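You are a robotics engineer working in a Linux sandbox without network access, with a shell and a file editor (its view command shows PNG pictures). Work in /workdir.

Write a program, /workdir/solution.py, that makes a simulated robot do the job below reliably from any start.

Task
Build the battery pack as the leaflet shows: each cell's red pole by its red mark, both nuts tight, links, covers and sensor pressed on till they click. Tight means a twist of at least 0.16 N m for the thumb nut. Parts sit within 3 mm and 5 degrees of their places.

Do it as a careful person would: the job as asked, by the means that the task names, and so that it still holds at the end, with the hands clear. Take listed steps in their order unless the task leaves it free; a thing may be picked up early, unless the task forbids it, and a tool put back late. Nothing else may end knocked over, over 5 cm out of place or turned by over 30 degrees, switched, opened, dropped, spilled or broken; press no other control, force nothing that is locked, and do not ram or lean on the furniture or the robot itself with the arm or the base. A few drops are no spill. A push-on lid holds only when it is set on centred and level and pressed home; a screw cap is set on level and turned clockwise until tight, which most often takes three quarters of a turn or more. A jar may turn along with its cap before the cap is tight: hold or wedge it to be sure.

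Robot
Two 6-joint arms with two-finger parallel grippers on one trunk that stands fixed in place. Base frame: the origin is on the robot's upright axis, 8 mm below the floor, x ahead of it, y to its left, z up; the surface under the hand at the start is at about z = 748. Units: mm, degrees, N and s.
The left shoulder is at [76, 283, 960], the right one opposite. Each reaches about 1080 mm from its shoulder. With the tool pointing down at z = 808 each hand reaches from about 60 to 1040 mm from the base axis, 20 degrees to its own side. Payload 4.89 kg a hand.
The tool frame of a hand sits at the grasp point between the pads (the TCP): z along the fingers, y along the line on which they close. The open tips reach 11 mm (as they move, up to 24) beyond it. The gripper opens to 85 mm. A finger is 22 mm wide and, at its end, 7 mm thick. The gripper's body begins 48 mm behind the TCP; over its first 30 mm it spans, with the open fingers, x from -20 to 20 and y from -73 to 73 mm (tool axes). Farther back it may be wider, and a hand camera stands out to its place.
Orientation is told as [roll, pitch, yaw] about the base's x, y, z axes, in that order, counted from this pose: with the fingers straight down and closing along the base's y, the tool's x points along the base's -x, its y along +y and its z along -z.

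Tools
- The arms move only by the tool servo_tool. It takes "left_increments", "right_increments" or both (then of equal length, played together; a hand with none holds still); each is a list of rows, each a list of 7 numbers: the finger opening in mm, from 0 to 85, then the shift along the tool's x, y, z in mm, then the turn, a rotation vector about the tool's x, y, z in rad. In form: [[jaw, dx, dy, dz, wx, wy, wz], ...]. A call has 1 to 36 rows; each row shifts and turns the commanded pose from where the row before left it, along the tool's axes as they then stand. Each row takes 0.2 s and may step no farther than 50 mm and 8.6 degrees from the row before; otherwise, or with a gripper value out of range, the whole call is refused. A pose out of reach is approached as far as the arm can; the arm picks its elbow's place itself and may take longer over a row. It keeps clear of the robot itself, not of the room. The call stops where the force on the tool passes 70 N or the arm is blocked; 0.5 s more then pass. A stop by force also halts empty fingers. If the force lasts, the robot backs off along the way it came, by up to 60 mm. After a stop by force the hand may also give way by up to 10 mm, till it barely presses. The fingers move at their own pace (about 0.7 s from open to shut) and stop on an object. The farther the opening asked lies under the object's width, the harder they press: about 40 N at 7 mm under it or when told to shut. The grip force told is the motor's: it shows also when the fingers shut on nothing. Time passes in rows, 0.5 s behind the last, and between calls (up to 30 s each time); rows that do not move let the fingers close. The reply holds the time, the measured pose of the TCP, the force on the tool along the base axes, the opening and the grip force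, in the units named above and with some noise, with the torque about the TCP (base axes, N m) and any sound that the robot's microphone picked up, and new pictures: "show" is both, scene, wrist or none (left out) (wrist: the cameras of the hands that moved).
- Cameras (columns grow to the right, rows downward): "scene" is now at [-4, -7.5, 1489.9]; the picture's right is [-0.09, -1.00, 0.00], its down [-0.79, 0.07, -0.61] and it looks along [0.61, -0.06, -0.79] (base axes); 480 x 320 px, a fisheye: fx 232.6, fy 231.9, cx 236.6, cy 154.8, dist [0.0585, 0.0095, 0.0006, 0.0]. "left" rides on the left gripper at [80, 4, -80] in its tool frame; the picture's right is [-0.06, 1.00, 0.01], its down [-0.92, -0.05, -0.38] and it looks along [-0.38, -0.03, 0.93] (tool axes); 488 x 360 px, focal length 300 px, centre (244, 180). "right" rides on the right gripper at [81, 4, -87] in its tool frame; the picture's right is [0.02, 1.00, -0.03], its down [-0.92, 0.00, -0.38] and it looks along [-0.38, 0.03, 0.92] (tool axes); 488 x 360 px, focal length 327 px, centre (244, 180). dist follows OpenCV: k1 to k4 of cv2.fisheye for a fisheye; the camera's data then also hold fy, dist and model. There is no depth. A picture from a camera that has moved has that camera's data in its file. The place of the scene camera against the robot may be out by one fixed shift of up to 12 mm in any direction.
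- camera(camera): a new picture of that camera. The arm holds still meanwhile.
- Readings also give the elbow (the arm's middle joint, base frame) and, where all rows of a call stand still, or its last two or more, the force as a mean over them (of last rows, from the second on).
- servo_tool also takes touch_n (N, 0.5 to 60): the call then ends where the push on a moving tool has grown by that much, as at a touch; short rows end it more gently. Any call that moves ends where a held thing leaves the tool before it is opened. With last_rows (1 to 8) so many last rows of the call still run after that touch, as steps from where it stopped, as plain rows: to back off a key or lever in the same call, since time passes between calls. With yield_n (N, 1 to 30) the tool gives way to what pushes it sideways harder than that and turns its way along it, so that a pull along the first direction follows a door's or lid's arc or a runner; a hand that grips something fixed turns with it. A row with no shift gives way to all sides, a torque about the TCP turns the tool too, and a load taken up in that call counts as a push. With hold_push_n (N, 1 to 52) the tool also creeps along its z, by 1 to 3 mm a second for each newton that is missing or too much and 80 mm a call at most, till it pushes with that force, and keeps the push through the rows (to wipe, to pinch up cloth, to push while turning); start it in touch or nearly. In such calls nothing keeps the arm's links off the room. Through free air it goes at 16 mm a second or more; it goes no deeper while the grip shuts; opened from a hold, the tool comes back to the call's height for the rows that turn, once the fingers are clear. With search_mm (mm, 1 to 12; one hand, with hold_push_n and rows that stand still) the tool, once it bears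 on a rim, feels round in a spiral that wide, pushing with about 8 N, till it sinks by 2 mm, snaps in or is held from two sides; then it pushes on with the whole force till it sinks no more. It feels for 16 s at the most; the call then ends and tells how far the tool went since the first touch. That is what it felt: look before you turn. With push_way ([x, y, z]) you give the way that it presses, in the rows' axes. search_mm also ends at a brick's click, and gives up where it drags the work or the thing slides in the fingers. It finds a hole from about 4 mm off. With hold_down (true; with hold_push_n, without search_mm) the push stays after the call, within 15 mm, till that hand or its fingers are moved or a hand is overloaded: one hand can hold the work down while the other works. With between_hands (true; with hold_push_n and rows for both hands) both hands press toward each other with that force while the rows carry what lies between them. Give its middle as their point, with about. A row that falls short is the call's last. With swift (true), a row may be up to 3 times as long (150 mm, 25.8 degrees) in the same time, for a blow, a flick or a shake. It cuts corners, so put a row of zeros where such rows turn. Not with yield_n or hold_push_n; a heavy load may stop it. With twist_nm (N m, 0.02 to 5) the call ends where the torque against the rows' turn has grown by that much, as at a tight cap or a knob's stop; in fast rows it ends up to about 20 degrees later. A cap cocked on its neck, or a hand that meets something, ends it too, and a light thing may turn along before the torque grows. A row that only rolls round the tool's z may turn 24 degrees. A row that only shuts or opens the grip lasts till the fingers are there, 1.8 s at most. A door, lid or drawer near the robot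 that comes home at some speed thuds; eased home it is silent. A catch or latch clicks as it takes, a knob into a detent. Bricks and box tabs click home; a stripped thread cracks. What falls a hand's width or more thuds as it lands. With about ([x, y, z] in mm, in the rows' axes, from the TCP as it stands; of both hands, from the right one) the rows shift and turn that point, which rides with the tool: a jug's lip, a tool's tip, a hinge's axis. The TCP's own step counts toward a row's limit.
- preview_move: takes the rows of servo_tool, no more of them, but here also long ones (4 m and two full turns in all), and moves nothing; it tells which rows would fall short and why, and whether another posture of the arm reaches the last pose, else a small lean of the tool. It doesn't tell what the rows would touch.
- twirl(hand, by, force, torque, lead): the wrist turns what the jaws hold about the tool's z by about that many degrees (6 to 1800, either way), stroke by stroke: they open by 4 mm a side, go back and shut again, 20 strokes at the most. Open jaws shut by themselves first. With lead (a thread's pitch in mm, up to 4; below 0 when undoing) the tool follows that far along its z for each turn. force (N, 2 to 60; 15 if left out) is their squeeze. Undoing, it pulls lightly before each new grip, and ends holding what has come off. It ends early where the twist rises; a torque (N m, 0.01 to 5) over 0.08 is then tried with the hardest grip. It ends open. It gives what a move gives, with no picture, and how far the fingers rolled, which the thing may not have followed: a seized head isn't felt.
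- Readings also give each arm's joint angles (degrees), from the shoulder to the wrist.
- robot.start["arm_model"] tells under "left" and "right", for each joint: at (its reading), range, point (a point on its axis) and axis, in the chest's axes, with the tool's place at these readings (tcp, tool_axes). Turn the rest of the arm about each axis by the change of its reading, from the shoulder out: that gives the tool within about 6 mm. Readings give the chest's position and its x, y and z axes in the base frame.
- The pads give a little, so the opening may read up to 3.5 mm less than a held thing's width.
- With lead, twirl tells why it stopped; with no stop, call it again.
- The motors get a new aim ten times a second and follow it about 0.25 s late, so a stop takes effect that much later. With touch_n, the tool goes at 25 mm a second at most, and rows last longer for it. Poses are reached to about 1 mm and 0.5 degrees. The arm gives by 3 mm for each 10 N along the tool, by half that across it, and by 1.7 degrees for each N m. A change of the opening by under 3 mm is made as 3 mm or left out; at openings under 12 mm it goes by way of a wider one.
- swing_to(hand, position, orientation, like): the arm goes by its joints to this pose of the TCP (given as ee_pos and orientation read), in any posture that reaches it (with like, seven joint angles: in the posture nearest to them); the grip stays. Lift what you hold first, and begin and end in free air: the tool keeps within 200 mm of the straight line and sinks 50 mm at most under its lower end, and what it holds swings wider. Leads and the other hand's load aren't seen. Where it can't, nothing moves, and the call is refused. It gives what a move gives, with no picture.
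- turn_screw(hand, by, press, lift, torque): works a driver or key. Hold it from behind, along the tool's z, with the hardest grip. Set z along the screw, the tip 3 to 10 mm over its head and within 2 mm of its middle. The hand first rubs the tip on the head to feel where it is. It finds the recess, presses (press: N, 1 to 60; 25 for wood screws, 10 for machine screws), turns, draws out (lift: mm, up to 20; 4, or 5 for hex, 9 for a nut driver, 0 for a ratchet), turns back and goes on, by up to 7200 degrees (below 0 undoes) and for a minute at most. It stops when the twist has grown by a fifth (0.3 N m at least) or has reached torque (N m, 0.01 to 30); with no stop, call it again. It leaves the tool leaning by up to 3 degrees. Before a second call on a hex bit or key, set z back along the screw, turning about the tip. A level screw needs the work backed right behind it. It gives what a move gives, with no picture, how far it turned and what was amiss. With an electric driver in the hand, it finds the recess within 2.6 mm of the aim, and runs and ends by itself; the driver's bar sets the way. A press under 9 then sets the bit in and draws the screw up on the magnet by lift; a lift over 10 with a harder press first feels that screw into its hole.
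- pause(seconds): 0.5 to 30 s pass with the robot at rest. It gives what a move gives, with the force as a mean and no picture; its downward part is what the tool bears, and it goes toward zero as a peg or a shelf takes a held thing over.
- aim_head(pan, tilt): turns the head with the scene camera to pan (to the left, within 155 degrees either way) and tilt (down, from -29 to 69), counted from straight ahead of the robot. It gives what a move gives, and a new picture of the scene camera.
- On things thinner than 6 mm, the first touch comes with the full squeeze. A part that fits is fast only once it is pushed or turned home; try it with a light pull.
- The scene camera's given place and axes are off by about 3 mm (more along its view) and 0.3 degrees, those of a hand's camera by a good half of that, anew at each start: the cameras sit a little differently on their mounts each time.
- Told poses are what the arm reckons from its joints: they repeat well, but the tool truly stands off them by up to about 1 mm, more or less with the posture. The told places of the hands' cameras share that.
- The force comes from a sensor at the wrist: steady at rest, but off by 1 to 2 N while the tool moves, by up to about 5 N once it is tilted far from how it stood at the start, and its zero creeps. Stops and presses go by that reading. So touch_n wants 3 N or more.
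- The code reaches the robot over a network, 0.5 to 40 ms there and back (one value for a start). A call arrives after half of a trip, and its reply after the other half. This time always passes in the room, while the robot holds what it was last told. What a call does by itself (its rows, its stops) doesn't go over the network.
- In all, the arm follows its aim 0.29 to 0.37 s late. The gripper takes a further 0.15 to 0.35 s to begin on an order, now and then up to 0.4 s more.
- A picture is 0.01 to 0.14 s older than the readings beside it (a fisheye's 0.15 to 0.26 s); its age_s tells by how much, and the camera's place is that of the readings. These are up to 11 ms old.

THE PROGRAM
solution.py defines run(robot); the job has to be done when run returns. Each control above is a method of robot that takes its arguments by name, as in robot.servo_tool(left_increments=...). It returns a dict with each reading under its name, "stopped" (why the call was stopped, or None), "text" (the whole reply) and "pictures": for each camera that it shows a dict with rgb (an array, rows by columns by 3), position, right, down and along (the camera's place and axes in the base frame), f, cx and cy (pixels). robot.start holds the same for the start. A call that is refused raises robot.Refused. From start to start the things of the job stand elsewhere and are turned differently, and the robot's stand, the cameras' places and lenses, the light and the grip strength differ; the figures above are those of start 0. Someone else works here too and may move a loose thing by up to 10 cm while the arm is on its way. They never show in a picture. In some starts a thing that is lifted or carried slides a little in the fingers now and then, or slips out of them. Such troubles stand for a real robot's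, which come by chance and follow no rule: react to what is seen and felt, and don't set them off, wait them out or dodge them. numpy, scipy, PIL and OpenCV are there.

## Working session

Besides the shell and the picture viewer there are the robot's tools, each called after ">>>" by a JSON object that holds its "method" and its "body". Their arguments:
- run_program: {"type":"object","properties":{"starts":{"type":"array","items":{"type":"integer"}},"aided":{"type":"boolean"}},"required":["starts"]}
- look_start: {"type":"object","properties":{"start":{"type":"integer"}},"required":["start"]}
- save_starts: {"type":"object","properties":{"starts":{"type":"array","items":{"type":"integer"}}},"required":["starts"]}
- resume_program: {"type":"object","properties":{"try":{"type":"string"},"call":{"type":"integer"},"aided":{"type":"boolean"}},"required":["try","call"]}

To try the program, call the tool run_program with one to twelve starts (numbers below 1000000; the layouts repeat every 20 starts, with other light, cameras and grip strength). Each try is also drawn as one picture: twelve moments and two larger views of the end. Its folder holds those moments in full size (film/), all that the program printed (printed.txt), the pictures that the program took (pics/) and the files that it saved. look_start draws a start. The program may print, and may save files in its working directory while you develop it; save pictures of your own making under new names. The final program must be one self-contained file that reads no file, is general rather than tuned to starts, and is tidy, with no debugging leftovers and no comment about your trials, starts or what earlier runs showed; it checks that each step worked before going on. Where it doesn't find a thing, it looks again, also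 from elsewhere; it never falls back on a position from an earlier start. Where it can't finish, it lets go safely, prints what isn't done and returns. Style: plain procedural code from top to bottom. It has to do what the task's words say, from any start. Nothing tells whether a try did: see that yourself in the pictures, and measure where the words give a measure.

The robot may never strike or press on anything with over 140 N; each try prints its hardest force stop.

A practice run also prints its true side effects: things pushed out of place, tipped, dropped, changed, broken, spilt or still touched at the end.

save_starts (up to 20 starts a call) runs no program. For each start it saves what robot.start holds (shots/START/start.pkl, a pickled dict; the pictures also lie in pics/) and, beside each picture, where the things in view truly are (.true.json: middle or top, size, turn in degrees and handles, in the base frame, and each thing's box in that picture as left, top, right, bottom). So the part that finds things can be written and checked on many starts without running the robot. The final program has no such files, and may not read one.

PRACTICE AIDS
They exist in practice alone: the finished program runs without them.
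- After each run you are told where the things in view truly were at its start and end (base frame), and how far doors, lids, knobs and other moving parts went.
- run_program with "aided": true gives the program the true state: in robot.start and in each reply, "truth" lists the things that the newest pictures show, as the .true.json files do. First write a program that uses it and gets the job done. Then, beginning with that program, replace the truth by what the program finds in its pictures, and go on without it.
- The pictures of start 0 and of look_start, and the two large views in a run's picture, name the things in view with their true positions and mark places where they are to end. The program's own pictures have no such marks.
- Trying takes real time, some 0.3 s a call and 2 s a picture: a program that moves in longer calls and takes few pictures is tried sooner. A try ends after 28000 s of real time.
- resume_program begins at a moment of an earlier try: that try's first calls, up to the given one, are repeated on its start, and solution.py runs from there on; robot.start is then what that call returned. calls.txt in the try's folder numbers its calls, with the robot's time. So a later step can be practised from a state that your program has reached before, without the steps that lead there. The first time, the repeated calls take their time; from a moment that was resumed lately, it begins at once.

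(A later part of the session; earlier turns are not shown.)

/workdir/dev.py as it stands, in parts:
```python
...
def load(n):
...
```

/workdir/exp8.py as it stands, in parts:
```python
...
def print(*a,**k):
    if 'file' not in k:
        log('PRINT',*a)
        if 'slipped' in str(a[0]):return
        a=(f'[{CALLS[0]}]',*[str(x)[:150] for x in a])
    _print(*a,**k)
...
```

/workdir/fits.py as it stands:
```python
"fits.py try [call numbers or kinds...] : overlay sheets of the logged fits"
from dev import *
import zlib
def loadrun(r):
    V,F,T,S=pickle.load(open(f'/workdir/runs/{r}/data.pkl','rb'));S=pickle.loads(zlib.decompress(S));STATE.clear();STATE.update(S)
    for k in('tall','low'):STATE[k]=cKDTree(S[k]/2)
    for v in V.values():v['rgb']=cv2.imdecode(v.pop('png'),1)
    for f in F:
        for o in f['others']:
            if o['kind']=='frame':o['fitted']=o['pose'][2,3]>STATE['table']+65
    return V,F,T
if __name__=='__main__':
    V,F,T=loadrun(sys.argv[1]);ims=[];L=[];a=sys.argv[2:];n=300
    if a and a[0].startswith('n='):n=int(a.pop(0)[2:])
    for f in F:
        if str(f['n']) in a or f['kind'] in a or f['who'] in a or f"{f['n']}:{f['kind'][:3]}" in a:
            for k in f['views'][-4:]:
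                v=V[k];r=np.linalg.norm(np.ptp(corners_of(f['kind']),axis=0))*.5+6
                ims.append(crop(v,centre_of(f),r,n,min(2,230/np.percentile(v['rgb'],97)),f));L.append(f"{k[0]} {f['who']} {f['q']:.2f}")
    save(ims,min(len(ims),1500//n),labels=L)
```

```bash
cd /workdir && cat src/90_main.py src/30_shapes.py
```

```text
# ---------------------------------------------------------------- the job

def leaflet_steps():
    """The parts in the leaflet's order, each with the thing that takes it and its seat there."""
    steps = [("barrier", "case", (x, 0, RIB), 0) for x in (-PITCH, 0, PITCH)]
    steps += [("cell", "case", (BAYS[bay], 0, FLOOR), 180 * (bay % 2)) for bay in (0, 2, 1, 3)]
    steps += [("frame", "case", (0, 0, DECK), 0)]
    steps += [("nut", "frame", (x, 0, LID - DECK), 0) for x in (-STUD, STUD)]
    steps += [(kind, "frame", (x, y, LID - DECK), 0) for kind, x, y in (
        ("link", -PITCH, ROW), ("link", PITCH, ROW), ("link", 0, -ROW),
        ("sensor", 0, ROW), ("red cover", BAYS[3], -ROW), ("black cover", BAYS[0], -ROW))]
    return [{"kind": kind, "base": base, "seat": shift(*np.multiply(place, STATE["scale"])) @ spin(z=yaw),
             "part": None, "tight": False, "done": False}
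            for kind, base, place, yaw in steps]


def in_seat(part, seat, height):
    """Whether the part stands square over its seat, and less than this high above it."""
    kind, local = part["kind"], inverse(seat) @ part["pose"]
    offset = apply(local, middle_of(kind)) - middle_of(kind)
    upright = abs(local[2, 2]) if kind == "barrier" else local[2, 2]
    along = 1 if kind in ROUND else abs(local[0, 0]) if kind in ("barrier", "link") else local[0, 0]
    return np.hypot(*offset[:2]) < 3 and -4 < offset[2] < height and min(upright, along) > 0.99


def next_part(kind, base):
    """The loose part of this kind that lies nearest, unless no hand got at it."""
    loose = [part for part in STATE["parts"] if part["kind"] == kind and not part.get("fitted")]
    return min(loose, key=lambda part: (part.get("awkward", 0), np.linalg.norm(centre_of(part) - centre_of(base))),
               default={"kind": kind, "pose": STATE["case"]["pose"], "sure": False, "lost": True})


def carry(step, base):
    """Takes the step's part to its seat or a move nearer to it; gives the hand if it now holds the part in its seat."""
    part = step["part"]
    for STATE["margin"] in TALL_MARGINS[:1 + 6 * part.get("awkward", 0)]:
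        plan = make_plan(part, base, step["seat"])
        if plan["cost"] < IMPOSSIBLE:
            break
    STATE["margin"] = TALL_MARGINS[0]
    if (plan["cost"] >= IMPOSSIBLE or len(STATE["failed"]) > 1) and make_room(part):
        return None
    if plan["cost"] >= IMPOSSIBLE:
        part["awkward"], step["part"] = part.get("awkward", 0) + 1, None
        raise Trouble("no hand gets at it")
    hand = plan["hand"]
    if "base" in plan:
        seat = inverse(plan["base"]["pose"]) @ plan["goal"]
        measure_base(hand, plan["base"])
    take(part, plan)
    if in_seat(part, base["pose"] @ step["seat"], entered_below(part["kind"])):
        return hand
    lift(hand, 30)
    if "base" in plan:
        insert(hand, plan["base"], seat)
    else:
        set_down(hand, plan["goal"])
        part["moves"] = part.get("moves", 0) + 1
    return hand if plan.get("base") is base else let_go(hand)


def advance(step, base):
    """Does the next thing that a step needs; tells whether its part is now in for good."""
    kind = step["kind"]
    part = step["part"] = step["part"] or next_part(kind, base)
    locate(part)
    seat = base["pose"] @ step["seat"]
    if STATE["clicked"] or (kind in LAID_IN or step["tight"]) and in_seat(part, seat, 2.5):
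        return True
    if kind != "nut" and in_seat(part, seat, entered_below(kind)):
        press_home(part, [12] if kind in LAID_IN else [30, 45, 59])
        return STATE["clicked"]
    hand = carry(step, base)
    if not hand:
        return False
    seat = base["pose"] @ step["seat"]
    if kind == "nut":
        step["tight"] = tighten(hand, seat)
    elif kind not in LAID_IN:
        bear_down(hand, [14, 28, 42, 56])
    let_go(hand)
    part["pose"], on_edge = fit_edges(kind, seat, [STATE[hand]["view"]], (0.5, 0.5, 2, 0, 0, 0.3), all_but(part), reaches=(3, 2))
    return STATE["clicked"] or (kind in LAID_IN or step["tight"]) and on_edge > 0.45 and in_seat(part, seat, 2.0)


def free_hands():
    """After some trouble: puts back what a hand still holds, or else lets go where it is, and gets clear."""
    for hand in HANDS:
        side, part = STATE[hand], STATE[hand]["load"]
        if not part:
            continue
        stay(hand, 4)
        if side["opening"] < 1.5:
            below = [place for place in side["places"] if np.linalg.norm((side["pose"] @ side["hold"] - place)[:2, 3]) < 10]
            part["pose"] = below[0] if below else moved_to(part["pose"], [*side["pose"][:2, 3], STATE["table"]])
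            part.update(lost=not below, sure=part["kind"] in LAID_IN)
            side["load"] = None
            go(hand, raised(side["aim"], 60), 12)
        elif grip_fits(hand) and not STATE["clicked"] and not side.pop("putting back", False):
            side["putting back"] = True
            lift(hand, 45)
            set_down(hand, side["places"][0])
            let_go(hand)
        else:
            go(hand, raised(side["aim"], -200), 5, touch_n=3)
            let_go(hand)
            part["sure"] = False
        side.pop("putting back", None)


def build():
    """Works through the leaflet; a step that fails is tried afresh from what is then seen."""
    for step in STATE["steps"]:
        base = next(part for part in STATE["parts"] if part["kind"] == step["base"])
        STATE.update(clicked=False, failed=[], searches=0)
        for _ in range(14):
            if not step["done"] and STATE["searches"] < 3:
                try:
                    free_hands()
                    step["done"] = advance(step, base)
                except Trouble as trouble:
                    print(f"{step['kind']}: {trouble}")
        if not step["done"]:
            return
        step["part"].update(fitted=True, pose=base["pose"] @ step["seat"])


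def wind_up():
    """Puts down what is still held, takes the hands clear and tells how far the job has got."""
    for _ in range(3):
        try:
            free_hands()
            take_turn(None)
            break
        except Trouble as trouble:
            print(trouble)
    missing = [step["kind"] for step in STATE["steps"] if not step["done"]]
    print("not done: " + ", ".join(missing) if missing else "the pack is built")


def run(robot):
    try:
        begin(robot)
        take_stock()
        for hand in HANDS[::-1]:
            calibrate(hand)
        STATE["steps"] = leaflet_steps()
        build()
    except Trouble as trouble:
        print(trouble)
    wind_up()


# ---------------------------------------------------------------- what the parts look like

HUES = {"red": (358, 18, 0.30), "orange": (22, 14, 0.45), "yellow": (49, 12, 0.42),
        "tan": (46, 22, 0.20), "green": (122, 35, 0.19), "blue": (205, 19, 0.38)}
CHANNELS = {"red": (0.8, -0.55, -0.25), "orange": (0.6, -0.1, -0.7), "yellow": (0.3, 0.25, -0.85),
            "tan": (0.7, 0.2, -0.7), "green": (-0.75, 0.55, -0.2), "blue": (-0.8, 0.0, 0.55),
            "dark": (-0.58, -0.58, -0.58), "black": (-0.58, -0.58, -0.58),
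            "light": (0.58, 0.58, 0.58), "lit from above": (0.58, 0.58, 0.58), "any": (0.0, 0.0, 0.0)}
PITCH, ROW, STUD, PIN = 31.4, 15.7, 79.45, 6.5
FLOOR, RIB, WALL, DECK, LID = 4.6, 9.7, 44.6, 78.2, 84.3
BAYS = PITCH * np.array([-1.5, -0.5, 0.5, 1.5])
ROUND = ("nut", "sensor", "red cover", "black cover")
LAID_IN = ("barrier", "cell", "frame")


def ramp(values, middle, width):
    return np.clip((values - middle) / width + 0.5, 0, 1)


def colour_map(view, colour):
    """How well each pixel fits a colour, from zero to one."""
    if colour not in view:
        hue, strength, value = cv2.split(cv2.cvtColor(cv2.GaussianBlur(balanced(view), (0, 0), 0.6), cv2.COLOR_RGB2HSV))
        if colour == "dark":
            view[colour] = ramp(value, 0.66, -0.4) * ramp(strength * value, 0.22, -0.1)
        elif colour == "grey":
            blueness = balanced(view)[..., 2] - balanced(view)[..., 0]
            view[colour] = ramp(value - 4 * blueness, 0.6, -0.3) * ramp(strength * value, 0.24, -0.1)
        elif colour == "light":
            view[colour] = ramp(value, 0.9, 0.8) * ramp(strength, 0.2, -0.15)
        elif colour == "pale":
            blueness = cv2.GaussianBlur(balanced(view)[..., 2] - balanced(view)[..., 1], (0, 0), 1.0) / (value + 0.01)
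            view[colour] = ramp(blueness + 0.08 * value, 0, 0.07) * ramp(value, 0.75, 0.3) * ramp(strength, 0.25, -0.1)
        elif colour == "table":
            tint = cv2.GaussianBlur(balanced(view), (0, 0), 1.0) / TABLE_TINT.astype(np.float32)
            view[colour] = ramp(np.ptp(tint, axis=2) / (value + 0.01), 0.085, -0.04) * ramp(value, 0.6, 0.2)
            view[colour] *= ramp(cv2.morphologyEx(value, cv2.MORPH_TOPHAT, np.ones((15, 15))), 0.2, -0.1)
        elif colour == "black":
            around = cv2.morphologyEx(value, cv2.MORPH_CLOSE, np.ones((61, 61)))
            view[colour] = ramp(value / (around + 0.001), 0.65, -0.4) * ramp(strength, 0.35, -0.15)
        elif colour == "metal":
            shine = cv2.morphologyEx(np.log(value + 0.05), cv2.MORPH_GRADIENT, np.ones((7, 7)))
            view[colour] = ramp(shine, 0.45, 0.4) * ramp(strength, 0.35, -0.15)
        elif colour == "bright line":
            view[colour] = ramp(cv2.morphologyEx(value, cv2.MORPH_TOPHAT, np.ones((9, 9))), 0.15, 0.3)
        else:
            middle, spread, least = HUES[colour]
            off = np.abs((hue - middle + 180) % 360 - 180)
            view[colour] = ramp(off, spread + 1, -8) * ramp(strength, least, 0.12) * ramp(value, 0.2, 0.1)
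    return view[colour]


def rectangle(x0, x1, y0, y1, z):
    (x0, x1), (y0, y1) = sorted((x0, x1)), sorted((y0, y1))
    return np.array([[x0, y0, z], [x1, y0, z], [x1, y1, z], [x0, y1, z]], float)


def circle(x, y, z, radius, count=20):
    angles = np.arange(count) * 2 * np.pi / count
    return np.c_[x + radius * np.cos(angles), y + radius * np.sin(angles), np.full(count, float(z))]


def cylinder(radius, bottom, top):
    return np.vstack([circle(0, 0, bottom, radius), circle(0, 0, top, radius)])


def lattice(xs, ys, zs):
    return np.stack(np.meshgrid(xs, ys, zs), -1).reshape(-1, 3).astype(float)


def surroundings(low, high):
    """Points 5 mm outside a box."""
    return np.delete(lattice(*np.linspace(np.subtract(low, 5), np.add(high, 5), 3).T), 13, 0)


def case_shape():
    marks = [(rectangle(side * 61.4, side * 90.8, -33.3, 33.3, DECK), "any") for side in (-1, 1)]
    reds, plain = [], []
    for x, side in zip(BAYS, (1, -1, 1, -1)):
        marks += [(rectangle(x - 10, x + 10, side * 27.4, side * 33.3, WALL), "red"),
                  (rectangle(x - 10, x + 10, side * 6.7, side * 24.6, FLOOR), "red")]
        for points, sign in ((reds, side), (plain, -side)):
            points += [lattice([x - 6, x, x + 6], sign * 30.3, WALL), lattice([x - 5, x + 5], sign * 14, FLOOR)]
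    towers = lattice([-86, -68, 68, 86], [-28, -12, 12, 28], DECK)
    label = lattice([70, 76, 82], -33.3, [58, 70])
    return {"colour": "grey", "marks": marks, "solid": None, "rests": [np.eye(4)],
            "blocks": [((61.4, -33.3, 0), (90.8, 33.3, DECK)), ((-90.8, -33.3, 0), (-61.4, 33.3, DECK)),
                       ((-62, 27.4, 0), (62, 33.3, WALL)), ((-62, -33.3, 0), (62, -27.4, WALL)),
                       ((77, -2.5, DECK), (82, 2.5, 91)), ((-82, -2.5, DECK), (-77, 2.5, 91))],
            "spots": [(np.vstack(reds), UP, "red", 0.6), (np.vstack(plain), UP, "red", -0.4),
                      (np.vstack([towers, lattice([-85, -40, 0, 40, 85], [-28, 0, 28], 5)]), None, "grey", 0.4),
                      (label, (0, -1, 0), "red", 0.08), (label, (0, -1, 0), "grey", -0.08)]}


def cell_shape():
    green = lattice([-10, 10], [-22, 0, 22], [6, 25, 45])
    return {"colour": "green", "silhouette": True, "solid": np.vstack([corners((-13, -25.2, 0), (13, 25.2, 72)), corners((-11.9, -26.3, 0), (11.9, 26.3, 72))]),
            "rests": [np.eye(4), spin(y=90), spin(y=-90), spin(x=90), spin(x=-90), spin(x=180)],
            "key": ("red", (0, ROW, 73.4), 6),
            "marks": [(rectangle(-10.75, 10.75, 7.8, 23.55, 73.4), "dark"),
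                      (rectangle(-10.75, 10.75, -23.55, -7.8, 73.4), "dark")],
            "blocks": [((-13.1, -26.4, 0), (13.1, 26.4, 73.4)),
                       ((-3, 12.7, 73.4), (3, 18.7, 90)), ((-3, -18.7, 73.4), (3, -12.7, 90))],
            "spots": [(green, None, "green", 0.6), (surroundings((-13, -26, 0), (13, 26, 72)), None, "green", -0.4),
                      (lattice([-7, 7], [11, 20], 73.4), UP, "red", 0.3),
                      (lattice([-7, 7], [-11, -20], 73.4), UP, "dark", 0.2),
                      (lattice([-7, 7], [-4, 4], 73.4), UP, "light", 0.15),
                      (lattice([-7, 7], [-15, 0, 15], 73.4), UP, "green", -0.2),
                      (lattice(0, [-ROW, ROW], [79, 83, 87]), None, "metal", 0.25),
                      (lattice(0, [-ROW, ROW], [-6, -10, -14]), None, "metal", -0.25)]}


def barrier_shape():
    shape = small_shape("tan", corners((-1.6, -29.5, 0), (1.6, 29.5, 63)))
    rim = np.vstack([lattice(0, [-34, 34], [10, 31, 53]), lattice(0, [-20, 0, 20], [-4.5, 67.5])])
    ends = [(-29.5, 63), (29.5, 63), (29.5, 0), (-29.5, 0), (-29.5, 63)]
    edges = [np.array([(-1.6, *one), (1.6, *one), (1.6, *other), (-1.6, *other)]) for one, other in zip(ends, ends[1:])]
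    return dict(shape, marks=[(edge, "lit from above") for edge in edges], rests=[np.eye(4), spin(y=90), spin(x=90)],
                spots=[(lattice(0, [-25, -9, 9, 25], [5, 22, 41, 58]), None, "tan", 1.0), (rim, None, "tan", -0.7)])


def racked_barrier_shape():
    return dict(barrier_shape(), key=("bright line", (0, 0, 63), 4), feet=(4,), spots=[
        (lattice(0, [-26, -13, 0, 13, 26], [30, 45, 59]), None, "tan", 0.3),
        (np.vstack([lattice(0, [-35, 35], [40, 62]), lattice(0, [-15, 15], 72)]), None, "tan", -0.3),
        (lattice(0, np.linspace(-27, 27, 7), 63), UP, "bright line", 0.8),
        (lattice([-7, 7], [-20, 0, 20], 63), UP, "bright line", -0.5),
        (lattice([-16, 16], [-30, 0, 30], 12), UP, "dark", 0.8)])


def frame_shape():
    holes = [(x, ROW, 3.55) for x in BAYS] + [(x, -ROW, 3.55) for x in BAYS[1:3]]
    holes += [(0, ROW, 2.5), (STUD, 0, 3.3), (-STUD, 0, 3.3)]
    discs = [(BAYS[0], -ROW, 10.67), (BAYS[3], -ROW, 10.67)]
    marks = [(circle(x, y, 6, radius, 14), "dark") for x, y, radius in holes + discs]
    marks += [(circle(x, y, 0, radius, 14)[::-1], "dark") for x, y, radius in holes]
    marks += [(rectangle(side * 65.05, side * 87.2, -26.15, -14.95, 6), "dark") for side in (-1, 1)]
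    marks += [(rectangle(-90.8, 90.8, -27.5, 27.5, z)[::way], "light") for z, way in ((6, 1), (0, -1))]
    printed = np.vstack([circle(BAYS[3], -ROW, 6, 7, 6), lattice([69, 76, 83], -20.5, 6)])
    plain = np.vstack([lattice([-85, -62, -31, 31, 62, 85], [8, 23], 6), lattice([-28, 0, 28], [-22, -5], 6)])
    rim = np.vstack([lattice([-75, -31, 31, 75], [-23, 23], 0), lattice([-86, 86], [-20, -9, 9, 20], 0)])
    beyond = np.vstack([lattice([-75, -31, 31, 75], [-34, 34], 0), lattice([-97, 97], [-20, -9, 9, 20], 0)])
    return {"colour": "red", "solid": None, "rests": [spin(x=turn) for turn in (0, 60, -60, 180, 120, -120)],
            "key": ("red", (BAYS[3], -ROW, 6), 7), "marks": marks, "blocks": [((-90.8, -27.5, 0), (90.8, 27.5, 6))],
            "spots": [(printed, UP, "red", 0.4), (printed * (-1, 1, 1), UP, "dark", 0.35), (plain, UP, "light", 0.45),
                      (rim, -UP, "pale", 1.1), (beyond, -UP, "pale", -0.9), (lattice([-76, 76], [-20, 20], 0), -UP, "red", -1.5)]}


def small_shape(colour, solid, holes=(), pin=False):
    low, high = solid.min(0), solid.max(0)
    middle, half = (low + high) / 2, (high - low) / 2
    inside = middle + half * lattice([-0.65, 0, 0.65], [-0.55, 0.55], [-0.7, 0.7])
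    shape = {"colour": colour, "silhouette": True, "solid": solid, "rests": [np.eye(4), spin(x=90), spin(x=180)], "blocks": [(low, high)],
             "sockets": holes, "marks": [(circle(x, 0, 0, 3.85, 12)[::-1], "dark") for x in holes],
             "spots": [(inside, None, colour, 1.0), (surroundings(low, high), None, colour, -0.9)]}
    if pin:
        dots = lattice([-1, 1], [-1, 1], [3, 5])
        shape["spots"] += [(-dots, None, "metal", 0.3), (dots + (high[2] + 1) * UP, None, "metal", -0.2)]
    return shape


def nut_shape():
    shape = small_shape("blue", np.vstack([cylinder(11.8, 4, 14.6), circle(0, 0, 0, 7.8)]))
    shape["spots"] += [(circle(0, 0, 0, 5.2, 8), -UP, "tan", 0.5), (circle(0, 0, 14.6, 5.2, 8), UP, "tan", -0.5)]
    marks = [(circle(0, 0, 14.6, 3.1, 12), "dark"), (circle(0, 0, 0, 2.8, 12)[::-1], "dark"), (circle(0, 0, 0, 7.8)[::-1], "any")]
    return dict(shape, marks=marks, rests=[*shape["rests"], spin(x=47)])


def holder_shape():
    shape = small_shape("black", corners((-13.8, -13.8, 0), (13.8, 13.8, 11.4)))
    shape["spots"] += [(circle(0, 0, 6, 12.5), None, "black", 0.5), (circle(0, 0, 6, 40, 40), None, "dark", -2.0)]
    return dict(shape, marks=[(circle(0, 0, 11.4, 2.85), "dark")], rests=[np.eye(4)])


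COVER = np.vstack([cylinder(7.75, 0, 16.7), circle(0, 0, 19.7, 5.8)])
LINK = np.vstack([rectangle(-22.5, 22.5, -6.2, 6.2, 0), rectangle(-22.4, 22.4, -6.85, 6.85, 16), rectangle(-21.6, 21.6, -6, 6, 16.7)])
SENSOR = np.vstack([cylinder(5.7, 0, 22.3), circle(0, 0, 23.3, 5.1)])
SHAPES = {"case": case_shape(), "cell": cell_shape(), "barrier": barrier_shape(), "racked barrier": racked_barrier_shape(),
          "frame": frame_shape(), "nut": nut_shape(), "holder": holder_shape(), "rack": {"blocks": [((-22.5, -42, 0), (22.5, 42, 23))]},
          "link": dict(small_shape("orange", LINK, holes=(-ROW, ROW)), key=("orange", (0, 0, 8), 8.5),
                       rests=[np.eye(4), spin(x=90), spin(x=180), spin(y=90)]),
          "sensor": dict(small_shape("yellow", SENSOR, pin=True), feet=(0, 12)),
          "red cover": small_shape("red", COVER, holes=(0,)),
          "black cover": small_shape("black", COVER, holes=(0,))}
SHAPES["overturned frame"] = dict(SHAPES["frame"], rests=SHAPES["frame"]["rests"][3:], key=("pale", (55, 0, 0), 14))
SHAPES["black cover"]["spots"].append((surroundings((-14, -14, -5), (14, 14, 25)), None, "dark", -1.0))


def middle_of(kind):
    blocks = np.array(SHAPES[kind]["blocks"][:2 if kind == "case" else 1], float)
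    return blocks.mean((0, 1)) * STATE["scale"]


def centre_of(part):
    return apply(part["pose"], middle_of(part["kind"]))


def corners_of(kind):
    return np.vstack([corners(*block) for block in SHAPES[kind]["blocks"]]) * STATE["scale"]
```

```bash
cd /workdir && cat src/70_plan.py
```

```text
# ---------------------------------------------------------------- choosing how to grip

DETOUR = 120
OFF_MIDDLE = {"frame": (0, -25, 25, -50, 50), "barrier": (0, -24, 24)}
FITTED_ASLANT = ("barrier", "link", "red cover", "black cover")
GRIP_FLOOR = {"barrier": 44, "cell": 49, "frame": 0.9, "nut": 4, "link": 4, "sensor": 17.5, "red cover": 6, "black cover": 6}


def stands_upright(part):
    return part["pose"][2, 2] > 0.8


def resting_frame(part):
    """A frame under the part's middle with z along its most upright way, and the part's size along the frame's axes."""
    kind, axes = part["kind"], part["pose"][:3, :3]
    size = np.ptp(np.array(SHAPES[kind]["blocks"][0], float), axis=0) * STATE["scale"]
    up = int(np.argmax(np.abs(axes[2])))
    if kind in ROUND and abs(axes[2, 2]) < 0.8:
        across = unit(np.cross(axes[:, 2], UP))
        axes, up = np.c_[across, np.cross(axes[:, 2], across), axes[:, 2]], 1
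    along = 0 if up == 2 else 2
    x, z = axes[:, along], axes[:, up] * np.sign(axes[2, up])
    frame = shift(*(centre_of(part) - z * size[up] / 2))
    frame[:3, :3] = np.c_[x, np.cross(z, x), z]
    return frame, size[[along, 3 - up - along, up]]


def grips_at(frame, lean, width, along, floor):
    """The two tool poses that lean toward the frame's x, with the pads' lowest corner at a given place."""
    pose = frame @ shift(along, 0, floor) @ spin(y=lean) @ shift(-11, 0, tip_reach(width))
    return [{"pose": pose @ spin(z=flip) @ DOWNWARD, "width": width, "span": width, "askew": np.eye(4), "fuss": 0.0}
            for flip in (0, 180) if width < 66]


def plain_grips(part, leans, any_way=False):
    """Grips from above that close the way the part is fitted, or any way that the jaws span."""
    kind, (frame, size) = part["kind"], resting_frame(part)
    floor = GRIP_FLOOR[kind] * STATE["scale"] if stands_upright(part) else max(1.0, size[2] - 22)
    if kind in ROUND and abs(part["pose"][2, 2]) > 0.8:
        yaws = range(0, 360, 15)
    elif any_way and kind not in ROUND:
        yaws = (0, 90, 180, 270)
    else:
        yaws = (90, 270) if kind == "barrier" else (0, 180)
    grips = []
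    for yaw in yaws:
        for lean in [lean for lean in leans if lean or yaw < 180]:
            slope, high, width = np.tan(np.radians(lean + 0.01)), (size[2] - floor) / 2, size[int(yaw % 180 == 0)]
            along = (min(high / slope, 22 * np.hypot(1, slope) - high * slope) - high * slope) / 2
            for aside in OFF_MIDDLE.get(kind, [0]):
                grips += [dict(grip, fuss=lean + 0.3 * abs(aside))
                          for grip in grips_at(frame @ spin(z=yaw), lean, width, along + aside, floor)]
    return grips


def rough_grips(part):
    """Grips that are off the middle, leaning or askew: good enough to move a part out of a tight place."""
    frame, size = resting_frame(part)
    dice, height, grips = STATE["dice"], size[2], []
    for _ in range(2500):
        yaw = dice.choice(range(0, 360, 5 if part["kind"] in ROUND and abs(part["pose"][2, 2]) > 0.8 else 90))
        length, width = size[:2] if yaw % 180 == 0 else size[1::-1]
        along, floor = dice.uniform((-length / 2, max(1, height - 24)), (length / 2 + 16, max(1, height / 2 - 3, height - 14)))
        lean, tilt, twist = dice.uniform(0, 55), dice.choice((-12, 0, 12)), dice.choice((-20, 0, 20))
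        for grip in grips_at(np.eye(4), lean, width, along, floor):
            pad = apply(grip["pose"], lattice(np.arange(-10.5, 11), 0, tip_reach(width) - np.arange(0.5, 30)))
            touched = pad[(np.abs(pad[:, 0]) < length / 2) & (pad[:, 2] < height)]
            if len(touched) > min(80, 9 * height) and (length > 30 or touched[:, 0].min() < -2 and touched[:, 0].max() > 2):
                pivot = frame @ spin(z=yaw) @ shift(*touched.mean(0))
                askew = pivot @ spin(z=twist) @ spin(x=tilt) @ inverse(pivot)
                span = width + 0.25 * abs(twist) + 2 * PIN * (part["kind"] == "sensor" and width > length)
                grips.append(dict(grip, pose=askew @ frame @ spin(z=yaw) @ grip["pose"], askew=askew, span=span,
                                  fuss=20 + 0.3 * lean + abs(tilt) + 0.5 * abs(twist) + 0.5 * abs(touched[:, 0].mean())))
    return grips


def tipping_grips(part):
    """Grips on a frame that lies face down or on its edge, to tip it so far that it can only come down face up."""
    frame, (length, width, height) = resting_frame(part)
    if height > length:
        return [dict(grip, frame=frame @ spin(y=40)) for grip in plain_grips(part, (0, 15, 30), any_way=True)]
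    return [dict(grip, frame=frame @ spin(z=yaw) @ spin(y=120), fuss=lean / 2)
            for yaw in (0, 180) for lean in range(10, 51, 10) if part["pose"][2, 2] < 0
            for grip in grips_at(frame @ spin(z=yaw), lean, width, length / 2 - 8, GRIP_FLOOR["frame"])]


def righting_grips(part):
    """Slanted grips on a lying part that leave the fingers clear of the table after a quarter turn."""
    frame, size = resting_frame(part)
    if part["kind"] == "frame":
        return tipping_grips(part)
    if part["pose"][2, 2] < -0.8:
        turns = [(yaw, size[[1, 0, 2]]) for yaw in (range(0, 360, 30) if part["kind"] in ROUND else (90, 270))]
    else:
        turns = [(yaw, size) for yaw in ((0, 180) if part["kind"] == "barrier" else (0,))]
    foot = 38 * STATE["scale"] if part["kind"] == "barrier" else 1.2
    grips = []
    for yaw, (length, width, height) in turns:
        for lean in (34, 39, 45, 51, 56):
            along = max(22 * np.cos(np.radians(lean)) + foot - length / 2, length / 2 - 14)
            for grip in grips_at(frame @ spin(z=yaw), lean, width, along, max(1.0, height / 2 - 12)):
                grips.append(dict(grip, frame=frame @ spin(z=yaw) @ spin(y=90)))
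    return grips


def bother(hand, point):
    """What speaks against using this hand at a place: a change of hands, or reaching far across."""
    beyond = (STATE["middle"] - point[1]) * np.sign(STATE[hand]["arm"]["base"][1])
    return 6 * (hand != STATE["working"]) + 0.06 * max(0, beyond)


def rated(part, grips):
    """For each hand the best few of the grips, with what speaks against each."""
    best = []
    for hand in HANDS:
        options, extra = [], bother(hand, centre_of(part))
        for span in {grip["span"] for grip in grips}:
            same, gaps = [grip for grip in grips if grip["span"] == span], (min(16, 85 - span), 8)
            costs = np.array([strain(hand, [grip["pose"] for grip in same], span + gap, [part], 7) + (16 - gap) for gap in gaps])
            options += [dict(grip, hand=hand, opening=span + gaps[cost.argmin()], cost=cost.min() + grip["fuss"] + extra)
                        for grip, cost in zip(same, costs.T)]
        options = cheap_ones(options, 40)
        for grip in options:
            pose = grip["pose"]
            grip["hold"] = inverse(pose) @ grip["askew"] @ part["pose"]
            grip["on_socket"] = part["kind"] not in LAID_IN and abs(grip["hold"][1, 2]) > 0.7
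            grip["cost"] += strain(hand, [pose @ shift(z=-45), raised(pose, 30)], grip["opening"], [part], 10).max()
            misses = [apart(pose @ shift(z=20), failed @ shift(z=20)) for failed in STATE["failed"]]
            grip["cost"] += 60 * grip["on_socket"] + sum(45 + 45 * (angle < 25) for distance, angle in misses if distance < 12)
        best += cheap_ones(options, 8)
    return best


def cheap_ones(plans, count):
    return sorted(plans, key=lambda plan: plan["cost"])[:count]


def cheapest(plans):
    return min(plans, key=lambda plan: plan["cost"], default={"cost": 9 * IMPOSSIBLE})


def with_goal(part, grip, goals, extra=0.0):
    """The grip with the best of these poses to bring the part to."""
    poses = np.array(goals) @ inverse(grip["hold"])
    costs = strain(grip["hand"], poses, grip["width"] + 5, [part], 3) + extra
    costs += strain(grip["hand"], raised(poses, 60), grip["width"], [part], 10)
    costs += [0.02 * abs(posture(grip["hand"], pose)["roll"]) + bother(grip["hand"], pose[:3, 3]) / 2 for pose in poses]
    return dict(grip, goal=goals[costs.argmin()], cost=grip["cost"] + costs.min())


def plan_fitting(part, seat):
    """The best grip with which a part can go straight into its seat."""
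    kind, plans = part["kind"], []
    if stands_upright(part):
        choices = [plain_grips(part, [lean]) for lean in ((0,) if kind in ("nut", "sensor") else (0, 10, 20, 30))]
    else:
        choices = [righting_grips(part)] * int(kind in FITTED_ASLANT and part["pose"][2, 2] > -0.8)
    for grips in choices:
        for grip in rated(part, grips):
            turns = (0, 180) if kind in ("barrier", "link") else (0,)
            if kind in ROUND:
                squared = 90 - heading(grip["hold"][1])
                turns = squared + np.arange(0, 360, 180 if kind == "sensor" else 30)
            goals = [seat @ spin(z=turn) for turn in turns]
            if kind == "barrier":
                goals += [goal @ shift(*2 * middle_of(kind)) @ spin(y=180) for goal in goals]
            plans.append(with_goal(part, grip, goals, 0 if stands_upright(part) else 45))
        if cheapest(plans)["cost"] < 40:
            break
    return cheapest(plans)


def free_spots(part, count):
    """Open places on the table, well within reach and near the part and the case, with what speaks against each."""
    points = level_grid((400, STATE["middle"] - 480), (820, STATE["middle"] + 480), 20, STATE["table"] + 15).reshape(-1, 3)
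    points = points[[cv2.pointPolygonTest(STATE["bench"], tuple(point[:2]), True) > -40 for point in points]]
    room = free_distance(points, [part]) - np.ptp(corners_of(part["kind"]), axis=0)[:2].max() / 2
    costs = 0.5 * np.maximum(0, 80 - room)
    costs += 0.02 * sum(np.linalg.norm(points - centre_of(thing), axis=1) for thing in (part, STATE["case"]))
    spots = []
    for index in np.argsort(costs):
        if len(spots) < count and all(np.linalg.norm(points[index] - spot) > 70 for spot, _ in spots):
            spots.append((points[index], costs[index]))
    return spots


def table_goals(part, frame, spots, step):
    """Poses of the part on these spots with the frame's z upright, and what speaks against each."""
    kind = part["kind"]
    rest, balls = on_table(kind, inverse(frame) @ part["pose"]), part_balls(kind)
    goals = np.concatenate([turned_copies([rest], middle_of(kind), spot, step) for spot, _ in spots])
    room = np.min(free_distance(np.array([apply(goal, balls[:, :3]) for goal in goals]), [part]) - balls[:, 3], 1)
    return goals, np.repeat([cost for _, cost in spots], 360 // step) + IMPOSSIBLE * (room < 15)


def plan_righting(part):
    """The best way to stand a lying part up on the table, or the sensor in its holder."""
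    spots, plans = free_spots(part, 6), []
    holder = [known for known in STATE["parts"] if known["kind"] == "holder" and part["kind"] == "sensor"]
    for grip in cheap_ones(rated(part, righting_grips(part)), 10):
        if holder and part["pose"][2, 2] > -0.8:
            goals, costs = [holder[0]["pose"] @ shift(z=11.4 * STATE["scale"]) @ spin(z=yaw) for yaw in range(0, 360, 15)], 0
            grip["base"] = holder[0]
        else:
            goals, costs = table_goals(part, grip["frame"], spots, 30)
        poses = np.array(goals) @ inverse(grip["hold"])
        costs = costs + strain(grip["hand"], poses, grip["width"] + 10, [part, *holder], 12)
        costs += strain(grip["hand"], poses @ shift(z=-50), grip["width"] + 10, [part], 12)
        costs += [0.03 * apart(pose, grip["pose"])[1] + bother(grip["hand"], pose[:3, 3]) / 2 for pose in poses]
        plans.append(dict(grip, goal=goals[costs.argmin()], cost=grip["cost"] + costs.min()))
    return cheapest(plans)


def plan_onward(part, base, seat):
    """The best way to fit a part as it lies, or else to stand it up."""
    plan = dict(plan_fitting(part, base["pose"] @ seat), base=base)
    if plan["cost"] < 160 or part["kind"] == "barrier" or stands_upright(part):
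        return plan
    righting = plan_righting(part)
    return cheapest([plan, dict(righting, cost=righting["cost"] + DETOUR)])


def plan_shifting(part, base=None, seat=None):
    """The best way to move a part, as it lies, to a place from which it is easy to go on."""
    grips = rated(part, plain_grips(part, (0, 10, 20, 30), any_way=True))
    if cheapest(grips)["cost"] > 100:
        grips += rated(part, rough_grips(part))
    if cheapest(grips)["cost"] >= IMPOSSIBLE:
        return cheapest(grips)
    goals, costs = table_goals(part, resting_frame(part)[0], free_spots(part, 3), 45)
    real = part["pose"]
    for index, part["pose"] in enumerate(goals if base else []):
        costs[index] += min(500, plan_onward(part, base, seat)["cost"])
    part["pose"] = real
    return cheapest(with_goal(part, grip, goals, costs + DETOUR) for grip in cheap_ones(grips, 10))


def make_plan(part, base, seat):
    """The next thing to do with a part: fit it, stand it up, or first move it to where it is better seen and reached."""
    if part.pop("misfit", False):
        return plan_shifting(part, base, seat)
    plan = plan_onward(part, base, seat)
    topples = part["kind"] in ("barrier", "sensor") and stands_upright(part)
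    if plan["cost"] < min(IMPOSSIBLE, 200 + 250 * part.get("moves", 0) + IMPOSSIBLE * topples):
        return plan
    return cheapest([plan, plan_shifting(part, base, seat)])
```

```bash
cd /workdir && cat src/80_handle.py
```

```text
# ---------------------------------------------------------------- taking and putting

SEEN, CLEAR = 0.35, 0.6
NUT_TORQUE = 0.28
ENTRY = {"barrier": 35, "cell": 74, "frame": 16.4, "nut": 7, "link": 10.3, "sensor": 7, "red cover": 10.3, "black cover": 10.3}


def go(hand, goal, pace=20.0, **options):
    """A straight move that ends at rest."""
    return play({hand: straight(STATE[hand]["aim"], goal, pace) + [goal] * 2}, **options)


def go_exactly(hand, goal):
    """Steers by the measured pose till the hand is as near as its steps allow."""
    side = STATE[hand]
    for _ in range(4):
        if go(hand, goal, 6)["stopped"]:
            raise Trouble(f"the {hand} hand met something")
        if np.linalg.norm((side["pose"] - goal)[:2, 3]) < 0.45 and apart(side["pose"], goal)[1] < 0.4:
            break
        trim_aim(hand)


def stay(hand, rows=2, **options):
    return play({hand: [STATE[hand]["aim"]] * rows}, **options)


def set_jaws(hand, opening):
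    STATE[hand]["jaw"] = float(np.clip(opening, 0, 85))
    stay(hand)


def look_at(point, distance, ways):
    """Pictures of a point, by the hand that is better placed for it."""
    views = []
    for hand in sorted(HANDS, key=lambda hand: bother(hand, point)):
        if len(views) < min(2, len(ways)):
            views += look_round(hand, point, distance, ways)
    return views


def inspect(part):
    """Looks closely at a part, from more sides when in doubt; gives the share of its outline that was seen."""
    kind, guess, views = part["kind"], dict(part), []
    way = heading(resting_frame(part)[0][:, 0]) + 45 * (kind in LAID_IN)
    distance, slant = (200, 32) if kind in LAID_IN else (170, 45)
    for turn in (0, 90, 45):
        middle = centre_of(guess)
        views = views[-2:] + look_at(middle, distance, [(way + turn, slant), (way + turn + 180, slant)])
        if not views:
            return 0.0
        pose, on_edge, lead = (*where_expected(part, views), 1) if part["sure"] else (part["pose"], -1, 0)
        colours = [close_likeness(kind, other, views) for other in (pose, *turned_over(kind, pose))]
        if colours[0] < max(colours) - 0.25:
            on_edge = -1
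        if on_edge < CLEAR:
            other = how_it_lies(kind, middle, views, all_but(part))
            pose, on_edge, lead = other if other[1] > on_edge + 0.1 else (pose, on_edge, lead)
        guess["pose"] = pose
        in_view = np.linalg.norm(centre_of(guess) - middle) < 30
        if on_edge < 0.15 or in_view and (turn or on_edge > CLEAR and lead > 0.2):
            break
    if on_edge > SEEN:
        part.update(pose=pose, sure=True)
    return on_edge


def grip_fits(hand):
    side = STATE[hand]
    return max(0.5, side["width"] - 4.5) < side["opening"] < side["span"] + 2.5


def check_grip(hand):
    if not grip_fits(hand):
        raise Trouble(f"the fingers stand {STATE[hand]['opening']:.1f} mm apart, which does not fit the part")


def take(part, plan):
    """Brings the fingers round the part, after a last look, and shuts them."""
    hand, kind = plan["hand"], part["kind"]
    side, grip = STATE[hand], inverse(part["pose"]) @ plan["pose"]
    depth = tip_reach(plan["width"]) - apply(inverse(grip), corners_of(kind))[:, 2].min()
    thickness = resting_frame(part)[1][2]
    deeper = np.clip(centre_of(part)[2] - STATE["table"] + 1, 2.5, 6) if thickness < 4 else 0
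    take_turn(hand)
    ready_fingers(hand, plan["width"] + 7 if deeper else plan["opening"])
    travel(hand, plan["pose"] @ shift(z=-depth - 20), show="wrist")
    pose, on_edge = fit_edges(kind, part["pose"], [side["view"]], (0.5, 0.5, 0.1, 0, 0, 0.3), all_but(part), reaches=(3.5, 2))
    STATE["failed"].append(plan["pose"])
    if len(outline_points(kind, part["pose"], side["view"], all_but(part))[0]) < 10:
        pose = part["pose"]
    elif on_edge < 0.25:
        raise Trouble("it is not where it was")
    part["pose"] = pose
    go(hand, raised(pose @ grip, -deeper), 2 if deeper else 4, touch_n=4)
    if side["pose"][2, 3] - (pose @ grip)[2, 3] > np.clip(thickness / 3, 2, 3.5):
        go(hand, side["aim"] @ shift(z=-30))
        raise Trouble("the fingers met something on their way to it")
    squeezed = plan["width"] - 3 if plan["on_socket"] else 0.0
    set_jaws(hand, max(squeezed, plan["width"] - 12) if plan["width"] > 30 else squeezed)
    miss = change_of(inverse(side["pose"]) @ pose @ grip)
    side.update(load=part, hold=stepped(miss * (1, 0, 1, 0, 1, 0)) @ plan["hold"], width=plan["width"], span=plan["span"],
                places=[pose, plan["goal"]])
    check_grip(hand)
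    side["jaw"], part["handled"] = squeezed, True
    STATE["failed"].pop()


def lift(hand, height):
    side = STATE[hand]
    stopped = go(hand, raised(side["aim"], height), 5, touch_n=9 if side["load"]["kind"] in LAID_IN else 5)["stopped"]
    check_grip(hand)
    if stopped:
        STATE["failed"].append(side["pose"])
        let_go(hand)
        raise Trouble("it does not come free")


def measure_hold(hand):
    """Finds in the newest picture how far the part has slid down between the fingers; tells whether it is seen there."""
    side = STATE[hand]
    part, pose, fits = side["load"], side["pose"] @ side["hold"], []
    check_grip(hand)
    tools = side["pose"], side["places"][0] @ inverse(side["hold"])
    stands_out = part["kind"] not in ("sensor", "red cover")
    for pitch in {10 * round(heading(-tool[2, 2::-2]) / 10) for tool in tools}:
        pads = side["pose"] @ shift(z=15) @ spin(y=pitch)
        for slide, doubt in ((0, 0.7), (0, 3), (3, 3), (6, 3), (9, 3), (12, 3)):
            fitted, on_edge = fit_edges(part["kind"], shift(*pads[:3, 2] * slide) @ pose, [side["view"]],
                                        (0.4, 0.5, doubt, 0.1, 0.6, 0.3), axes=pads, reaches=(3 + doubt, 3, 2), coloured=stands_out)
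            fits.append((on_edge - 0.16 * ramp(apart(fitted, pose)[0], 3, 3), fitted))
    on_edge, fitted = max(fits, key=lambda fit: fit[0])
    part["pose"] = fitted if on_edge > 0.2 else pose
    side["hold"] = inverse(side["pose"]) @ part["pose"]
    return on_edge > 0.2


def move_base(base, pose):
    """Notes where a base truly stands, with all that is fitted to it."""
    change = pose @ inverse(base["pose"])
    for part in STATE["parts"]:
        if part is base or part.get("fitted") and base.get("fitted"):
            part["pose"] = change @ part["pose"]


def measure_base(hand, base):
    """Looks at the thing that is to take a part, and round about if it has gone."""
    for _ in range(3):
        middle, way = centre_of(base), heading(base["pose"][:, 0])
        views = look_round(hand, middle, 240 if base is STATE["case"] else 200, [(way + 20, 24), (way + 200, 24)])
        pose, on_edge = where_expected(base, views) if views else (None, 0)
        if on_edge > 0.4:
            return move_base(base, pose)
        views = look_at(middle, 400, [(way + turn, 25) for turn in range(45, 360, 90)]) or survey()
        spots = level_grid(middle - 120, middle + 121, 10, 0).reshape(-1, 3)
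        poses = np.concatenate([turned_copies([base["pose"]], middle_of(base["kind"]), spot, 12) for spot in spots])
        move_base(base, best_pose(base["kind"], poses, views, (6, 6, 0, 0, 0, 6), 10)[0])
    raise Trouble(f"the {base['kind']} is not to be seen")


def gap_left(hand, goal):
    """How far the held part is above its goal."""
    return (STATE[hand]["pose"] @ STATE[hand]["hold"])[2, 3] - goal[2, 3]


def entered_below(kind):
    """The height over its seat under which a part is known to have found the way in."""
    return ENTRY[kind] * STATE["scale"] * (1.3 if kind == "nut" else 0.55)


def insert(hand, base, seat):
    """Lowers the held part into its seat on the base, feeling for the way in if it meets the rim."""
    side = STATE[hand]
    kind = side["load"]["kind"]
    entry = ENTRY[kind] * STATE["scale"]
    travel(hand, raised(base["pose"] @ seat, max(entry, 15) + 20) @ inverse(side["hold"]), show="wrist")
    if not measure_hold(hand):
        raise Trouble("it sits askew in the fingers")
    if kind not in ("cell", "frame"):
        pose, on_edge = fit_edges(base["kind"], base["pose"], [side["view"]], (0.5, 0.5, 0.1, 0, 0, 0.3), all_but(base), reaches=(3, 2))
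        move_base(base, pose if on_edge > 0.65 else base["pose"])
    goal = base["pose"] @ seat
    for aside, search in ((0, 2), (0.8, 3), (-0.8, 4)):
        home = goal @ shift(x=aside) @ inverse(side["hold"])
        go_exactly(hand, raised(home, entry + 5))
        for feeling in (False, True):
            if feeling:
                stay(hand, 4, hold_push_n=10, search_mm=search, push_way=(-side["aim"][2, :3]).tolist())
                home = raised(side["pose"], -gap_left(hand, goal))
            go(hand, raised(home, -5), 1.5, touch_n=4)
            check_grip(hand)
            if gap_left(hand, goal) > entered_below(kind):
                stay(hand, show="wrist")
                measure_hold(hand)
            if gap_left(hand, goal) < entered_below(kind) or STATE["clicked"]:
                return
    side["load"]["misfit"] = bool(SHAPES[kind].get("sockets"))
    raise Trouble("it does not go into its seat")


def set_down(hand, goal):
    """Lowers the held part onto the table."""
    side = STATE[hand]
    travel(hand, raised(goal, 30) @ inverse(side["hold"]), show="wrist")
    measure_hold(hand)
    home = goal @ inverse(side["hold"])
    if not go(hand, raised(home, 7), 4, touch_n=4)["stopped"]:
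        go(hand, raised(home, -5), 1, touch_n=3)
    if side["load"]["kind"] == "frame" and abs(goal[2, 0]) > 0.5:
        lay_flat(hand)


def lay_flat(hand):
    """Lowers the held end of a part that stands aslant on its other end, so that it pivots between the fingers."""
    side, part = STATE[hand], STATE[hand]["load"]
    pose, pads = side["pose"] @ side["hold"], apply(side["aim"], (0, 0, 16))
    foot = np.mean(sorted(apply(pose, corners_of(part["kind"])), key=lambda corner: corner[2])[:2], 0)
    fall = unit(np.cross(UP, pads - foot)) * (87 - angle_between(UP, pads - foot))
    rise = unit(np.cross(UP, side["aim"][:3, 2])) * angle_between(-UP, side["aim"][:3, 2])
    path = np.array([shift(*foot + apply(spin(*fall * share), pads - foot)) @ spin(*rise * share) @ shift(*-pads) @ side["aim"]
                     for share in np.linspace(0, 1, 72)])
    blocked = strain(hand, path, side["width"], [part], 5) >= IMPOSSIBLE
    play({hand: [side["aim"], *path[np.cumsum(blocked) == 0]]}, touch_n=20)
    side["hold"], part["sure"] = inverse(side["pose"]) @ shift(*foot) @ spin(*fall) @ shift(*-foot) @ pose, False


def let_go(hand):
    side = STATE[hand]
    side["load"]["pose"] = side["pose"] @ side["hold"]
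    set_jaws(hand, side["span"] + 8)
    side["load"] = None
    go(hand, side["aim"] @ shift(z=-55), 12, show="wrist")


def bear_down(hand, forces):
    """Presses down harder and harder till the click comes."""
    for force in forces:
        if not STATE["clicked"]:
            go(hand, raised(STATE[hand]["pose"], -4 - 0.55 * force), 1.2, touch_n=force)


def press_home(part, forces):
    """Presses on the part with the shut fingers."""
    top = apply(part["pose"], 2 * middle_of(part["kind"]))
    frame = moved_to(STATE["case"]["pose"], top + tip_reach(0) * UP)
    poses = [frame @ spin(z=yaw) @ DOWNWARD for yaw in range(0, 360, 180 if part["kind"] == "link" else 90)]
    costs = np.array([strain(hand, poses, 0, [part], 3) + bother(hand, top)
                      + [0.02 * apart(pose, STATE[hand]["aim"])[1] for pose in poses] for hand in HANDS])
    hand, pose = HANDS[costs.min(1).argmin()], poses[costs.min(0).argmin()]
    take_turn(hand)
    ready_fingers(hand, 0)
    travel(hand, raised(pose, 25))
    go(hand, raised(pose, -3), 1.5, touch_n=4)
    bear_down(hand, forces)
    go(hand, raised(pose, 50), 12)


def roll_to(hand, roll, pace, **options):
    """Turns the hand about the tool's axis; tells whether the twist rose."""
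    start = STATE[hand]["aim"]
    turn = roll - posture(hand, start)["roll"]
    path = [start @ spin(z=angle) for angle in np.linspace(0, turn, int(abs(turn) / pace) + 2)[1:]]
    return "torque" in (play({hand: path}, **options)["stopped"] or "")


def turn_tight(hand):
    """Turns the seated nut slowly with the hardest grip, pressing down so that the pack stays; tells whether it is tight."""
    side = STATE[hand]
    set_jaws(hand, side["width"] + 6)
    unloaded = side["twist"]
    set_jaws(hand, 0)
    check_grip(hand)
    stay(hand, 10, hold_push_n=15)
    missing = float(np.clip(NUT_TORQUE - (unloaded - side["twist"]), 0.15, 0.5))
    tight = roll_to(hand, posture(hand, side["aim"])["roll"] + 20, 0.6, twist_nm=missing, hold_push_n=15)
    tight = tight or unloaded - side["twist"] > 0.75 * NUT_TORQUE
    stay(hand, 6, hold_push_n=2)
    return tight


def tighten(hand, seat):
    """Runs the held nut down its stud stroke by stroke, then turns it tight slowly while pressing the pack down."""
    side = STATE[hand]
    centred = moved_to(seat @ DOWNWARD, [*seat[:2, 3], side["pose"][2, 3]])
    rolls, now = np.arange(-150, 131, 10), posture(hand, side["pose"])["roll"]
    blocked = rolls[strain(hand, [with_roll(hand, centred, roll) for roll in rolls], 34, [side["load"]], 4) > 30]
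    first = max([-150, *blocked[blocked < now - 5] + 15])
    last = min([first + 210, 130, *blocked[blocked > now + 5] - 35])
    lowest, turned = (seat @ inverse(side["hold"]))[2, 3], 0
    for _ in range(40):
        now = posture(hand, side["aim"])["roll"]
        set_jaws(hand, side["width"] - 5 if turned < 2400 else 0)
        if roll_to(hand, max(last, now + 20), 6, twist_nm=0.09, hold_push_n=4) and turn_tight(hand):
            return True
        check_grip(hand)
        turned += posture(hand, side["aim"])["roll"] - now
        if turned > 3600:
            break
        set_jaws(hand, side["width"] + 10)
        roll_to(hand, first, 22)
        go(hand, with_roll(hand, moved_to(centred, [*seat[:2, 3], max(lowest, side["pose"][2, 3])]), first))
        trim_aim(hand)
    return False
```

```bash
cd /workdir && cat sv.py && ls surveys | head -80 | tr '\n' ' ' && python - <<'E'
import json,glob,numpy as np
for s in range(20):
    f=glob.glob(f'shots/{s}/pics/*scene*.true.json')
    if not f: continue
    t=json.load(open(f[0]))
    t=t if isinstance(t,list) else t.get('things',t)
    if s==0: print([x['name'] for x in t])
    d={x['name']:x for x in t}
    print(s,[(k,np.round(v.get('middle',v.get('top')))) for k,v in d.items() if 'sensor' in k or 'case' in k or 'hold' in k])
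E
```

```text
from fits import *
import dev,glob,os
from multiprocessing import Pool
ALL=sorted((os.path.basename(p)[:-4] for p in glob.glob('surveys/*.pkl')),key=int)
def loadsv(s):
    cv2.setNumThreads(1);V,T,S=pickle.load(open(f'surveys/{s}.pkl','rb'));S=pickle.loads(zlib.decompress(S));STATE.clear();STATE.update(S)
    for k in('tall','low'):STATE[k]=cKDTree(S[k]/2)
    for v in V.values():v['rgb']=cv2.imdecode(v.pop('png'),1)
    return list(V.values()),T
def miss(p,T):return min([np.linalg.norm((centre_of(p)-t['centre'])[:2]) for t in T if t['name']==NAME[p['kind']]]+[999])
0.pkl 1.pkl 10.pkl 101.pkl 103.pkl 105.pkl 106.pkl 108.pkl 109.pkl 11.pkl 110.pkl 113.pkl 12.pkl 120.pkl 121.pkl 122.pkl 124.pkl 125.pkl 126.pkl 127.pkl 13.pkl 131.pkl 134.pkl 137.pkl 14.pkl 140.pkl 143.pkl 148.pkl 149.pkl 15.pkl 152.pkl 155.pkl 159.pkl 19.pkl 2.pkl 20.pkl 202.pkl 204.pkl 207.pkl 210.pkl 213.pkl 216.pkl 218.pkl 219.pkl 22.pkl 23.pkl 24.pkl 27.pkl 28.pkl 29.pkl 3.pkl 30.pkl 31.pkl 32.pkl 34.pkl 35.pkl 36.pkl 37.pkl 38.pkl 39.pkl 4.pkl 5.pkl 6.pkl 7.pkl 8.pkl 9.pkl ['prismatic cell', 'prismatic cell', 'prismatic cell', 'prismatic cell', 'heat barrier', 'heat barrier', 'heat barrier', 'top frame', 'thumb nut', 'thumb nut', 'cell link', 'cell link', 'cell link', 'pole cover', 'temperature sensor', 'paper towel roll']AttributeError: 'NoneType' object has no attribute 'rint'

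The above exception was the direct cause of the following exception:

Traceback (most recent call last):
  File "<stdin>", line 9, in <module>
TypeError: loop of ufunc does not support argument 0 of type NoneType which has no callable rint method
```

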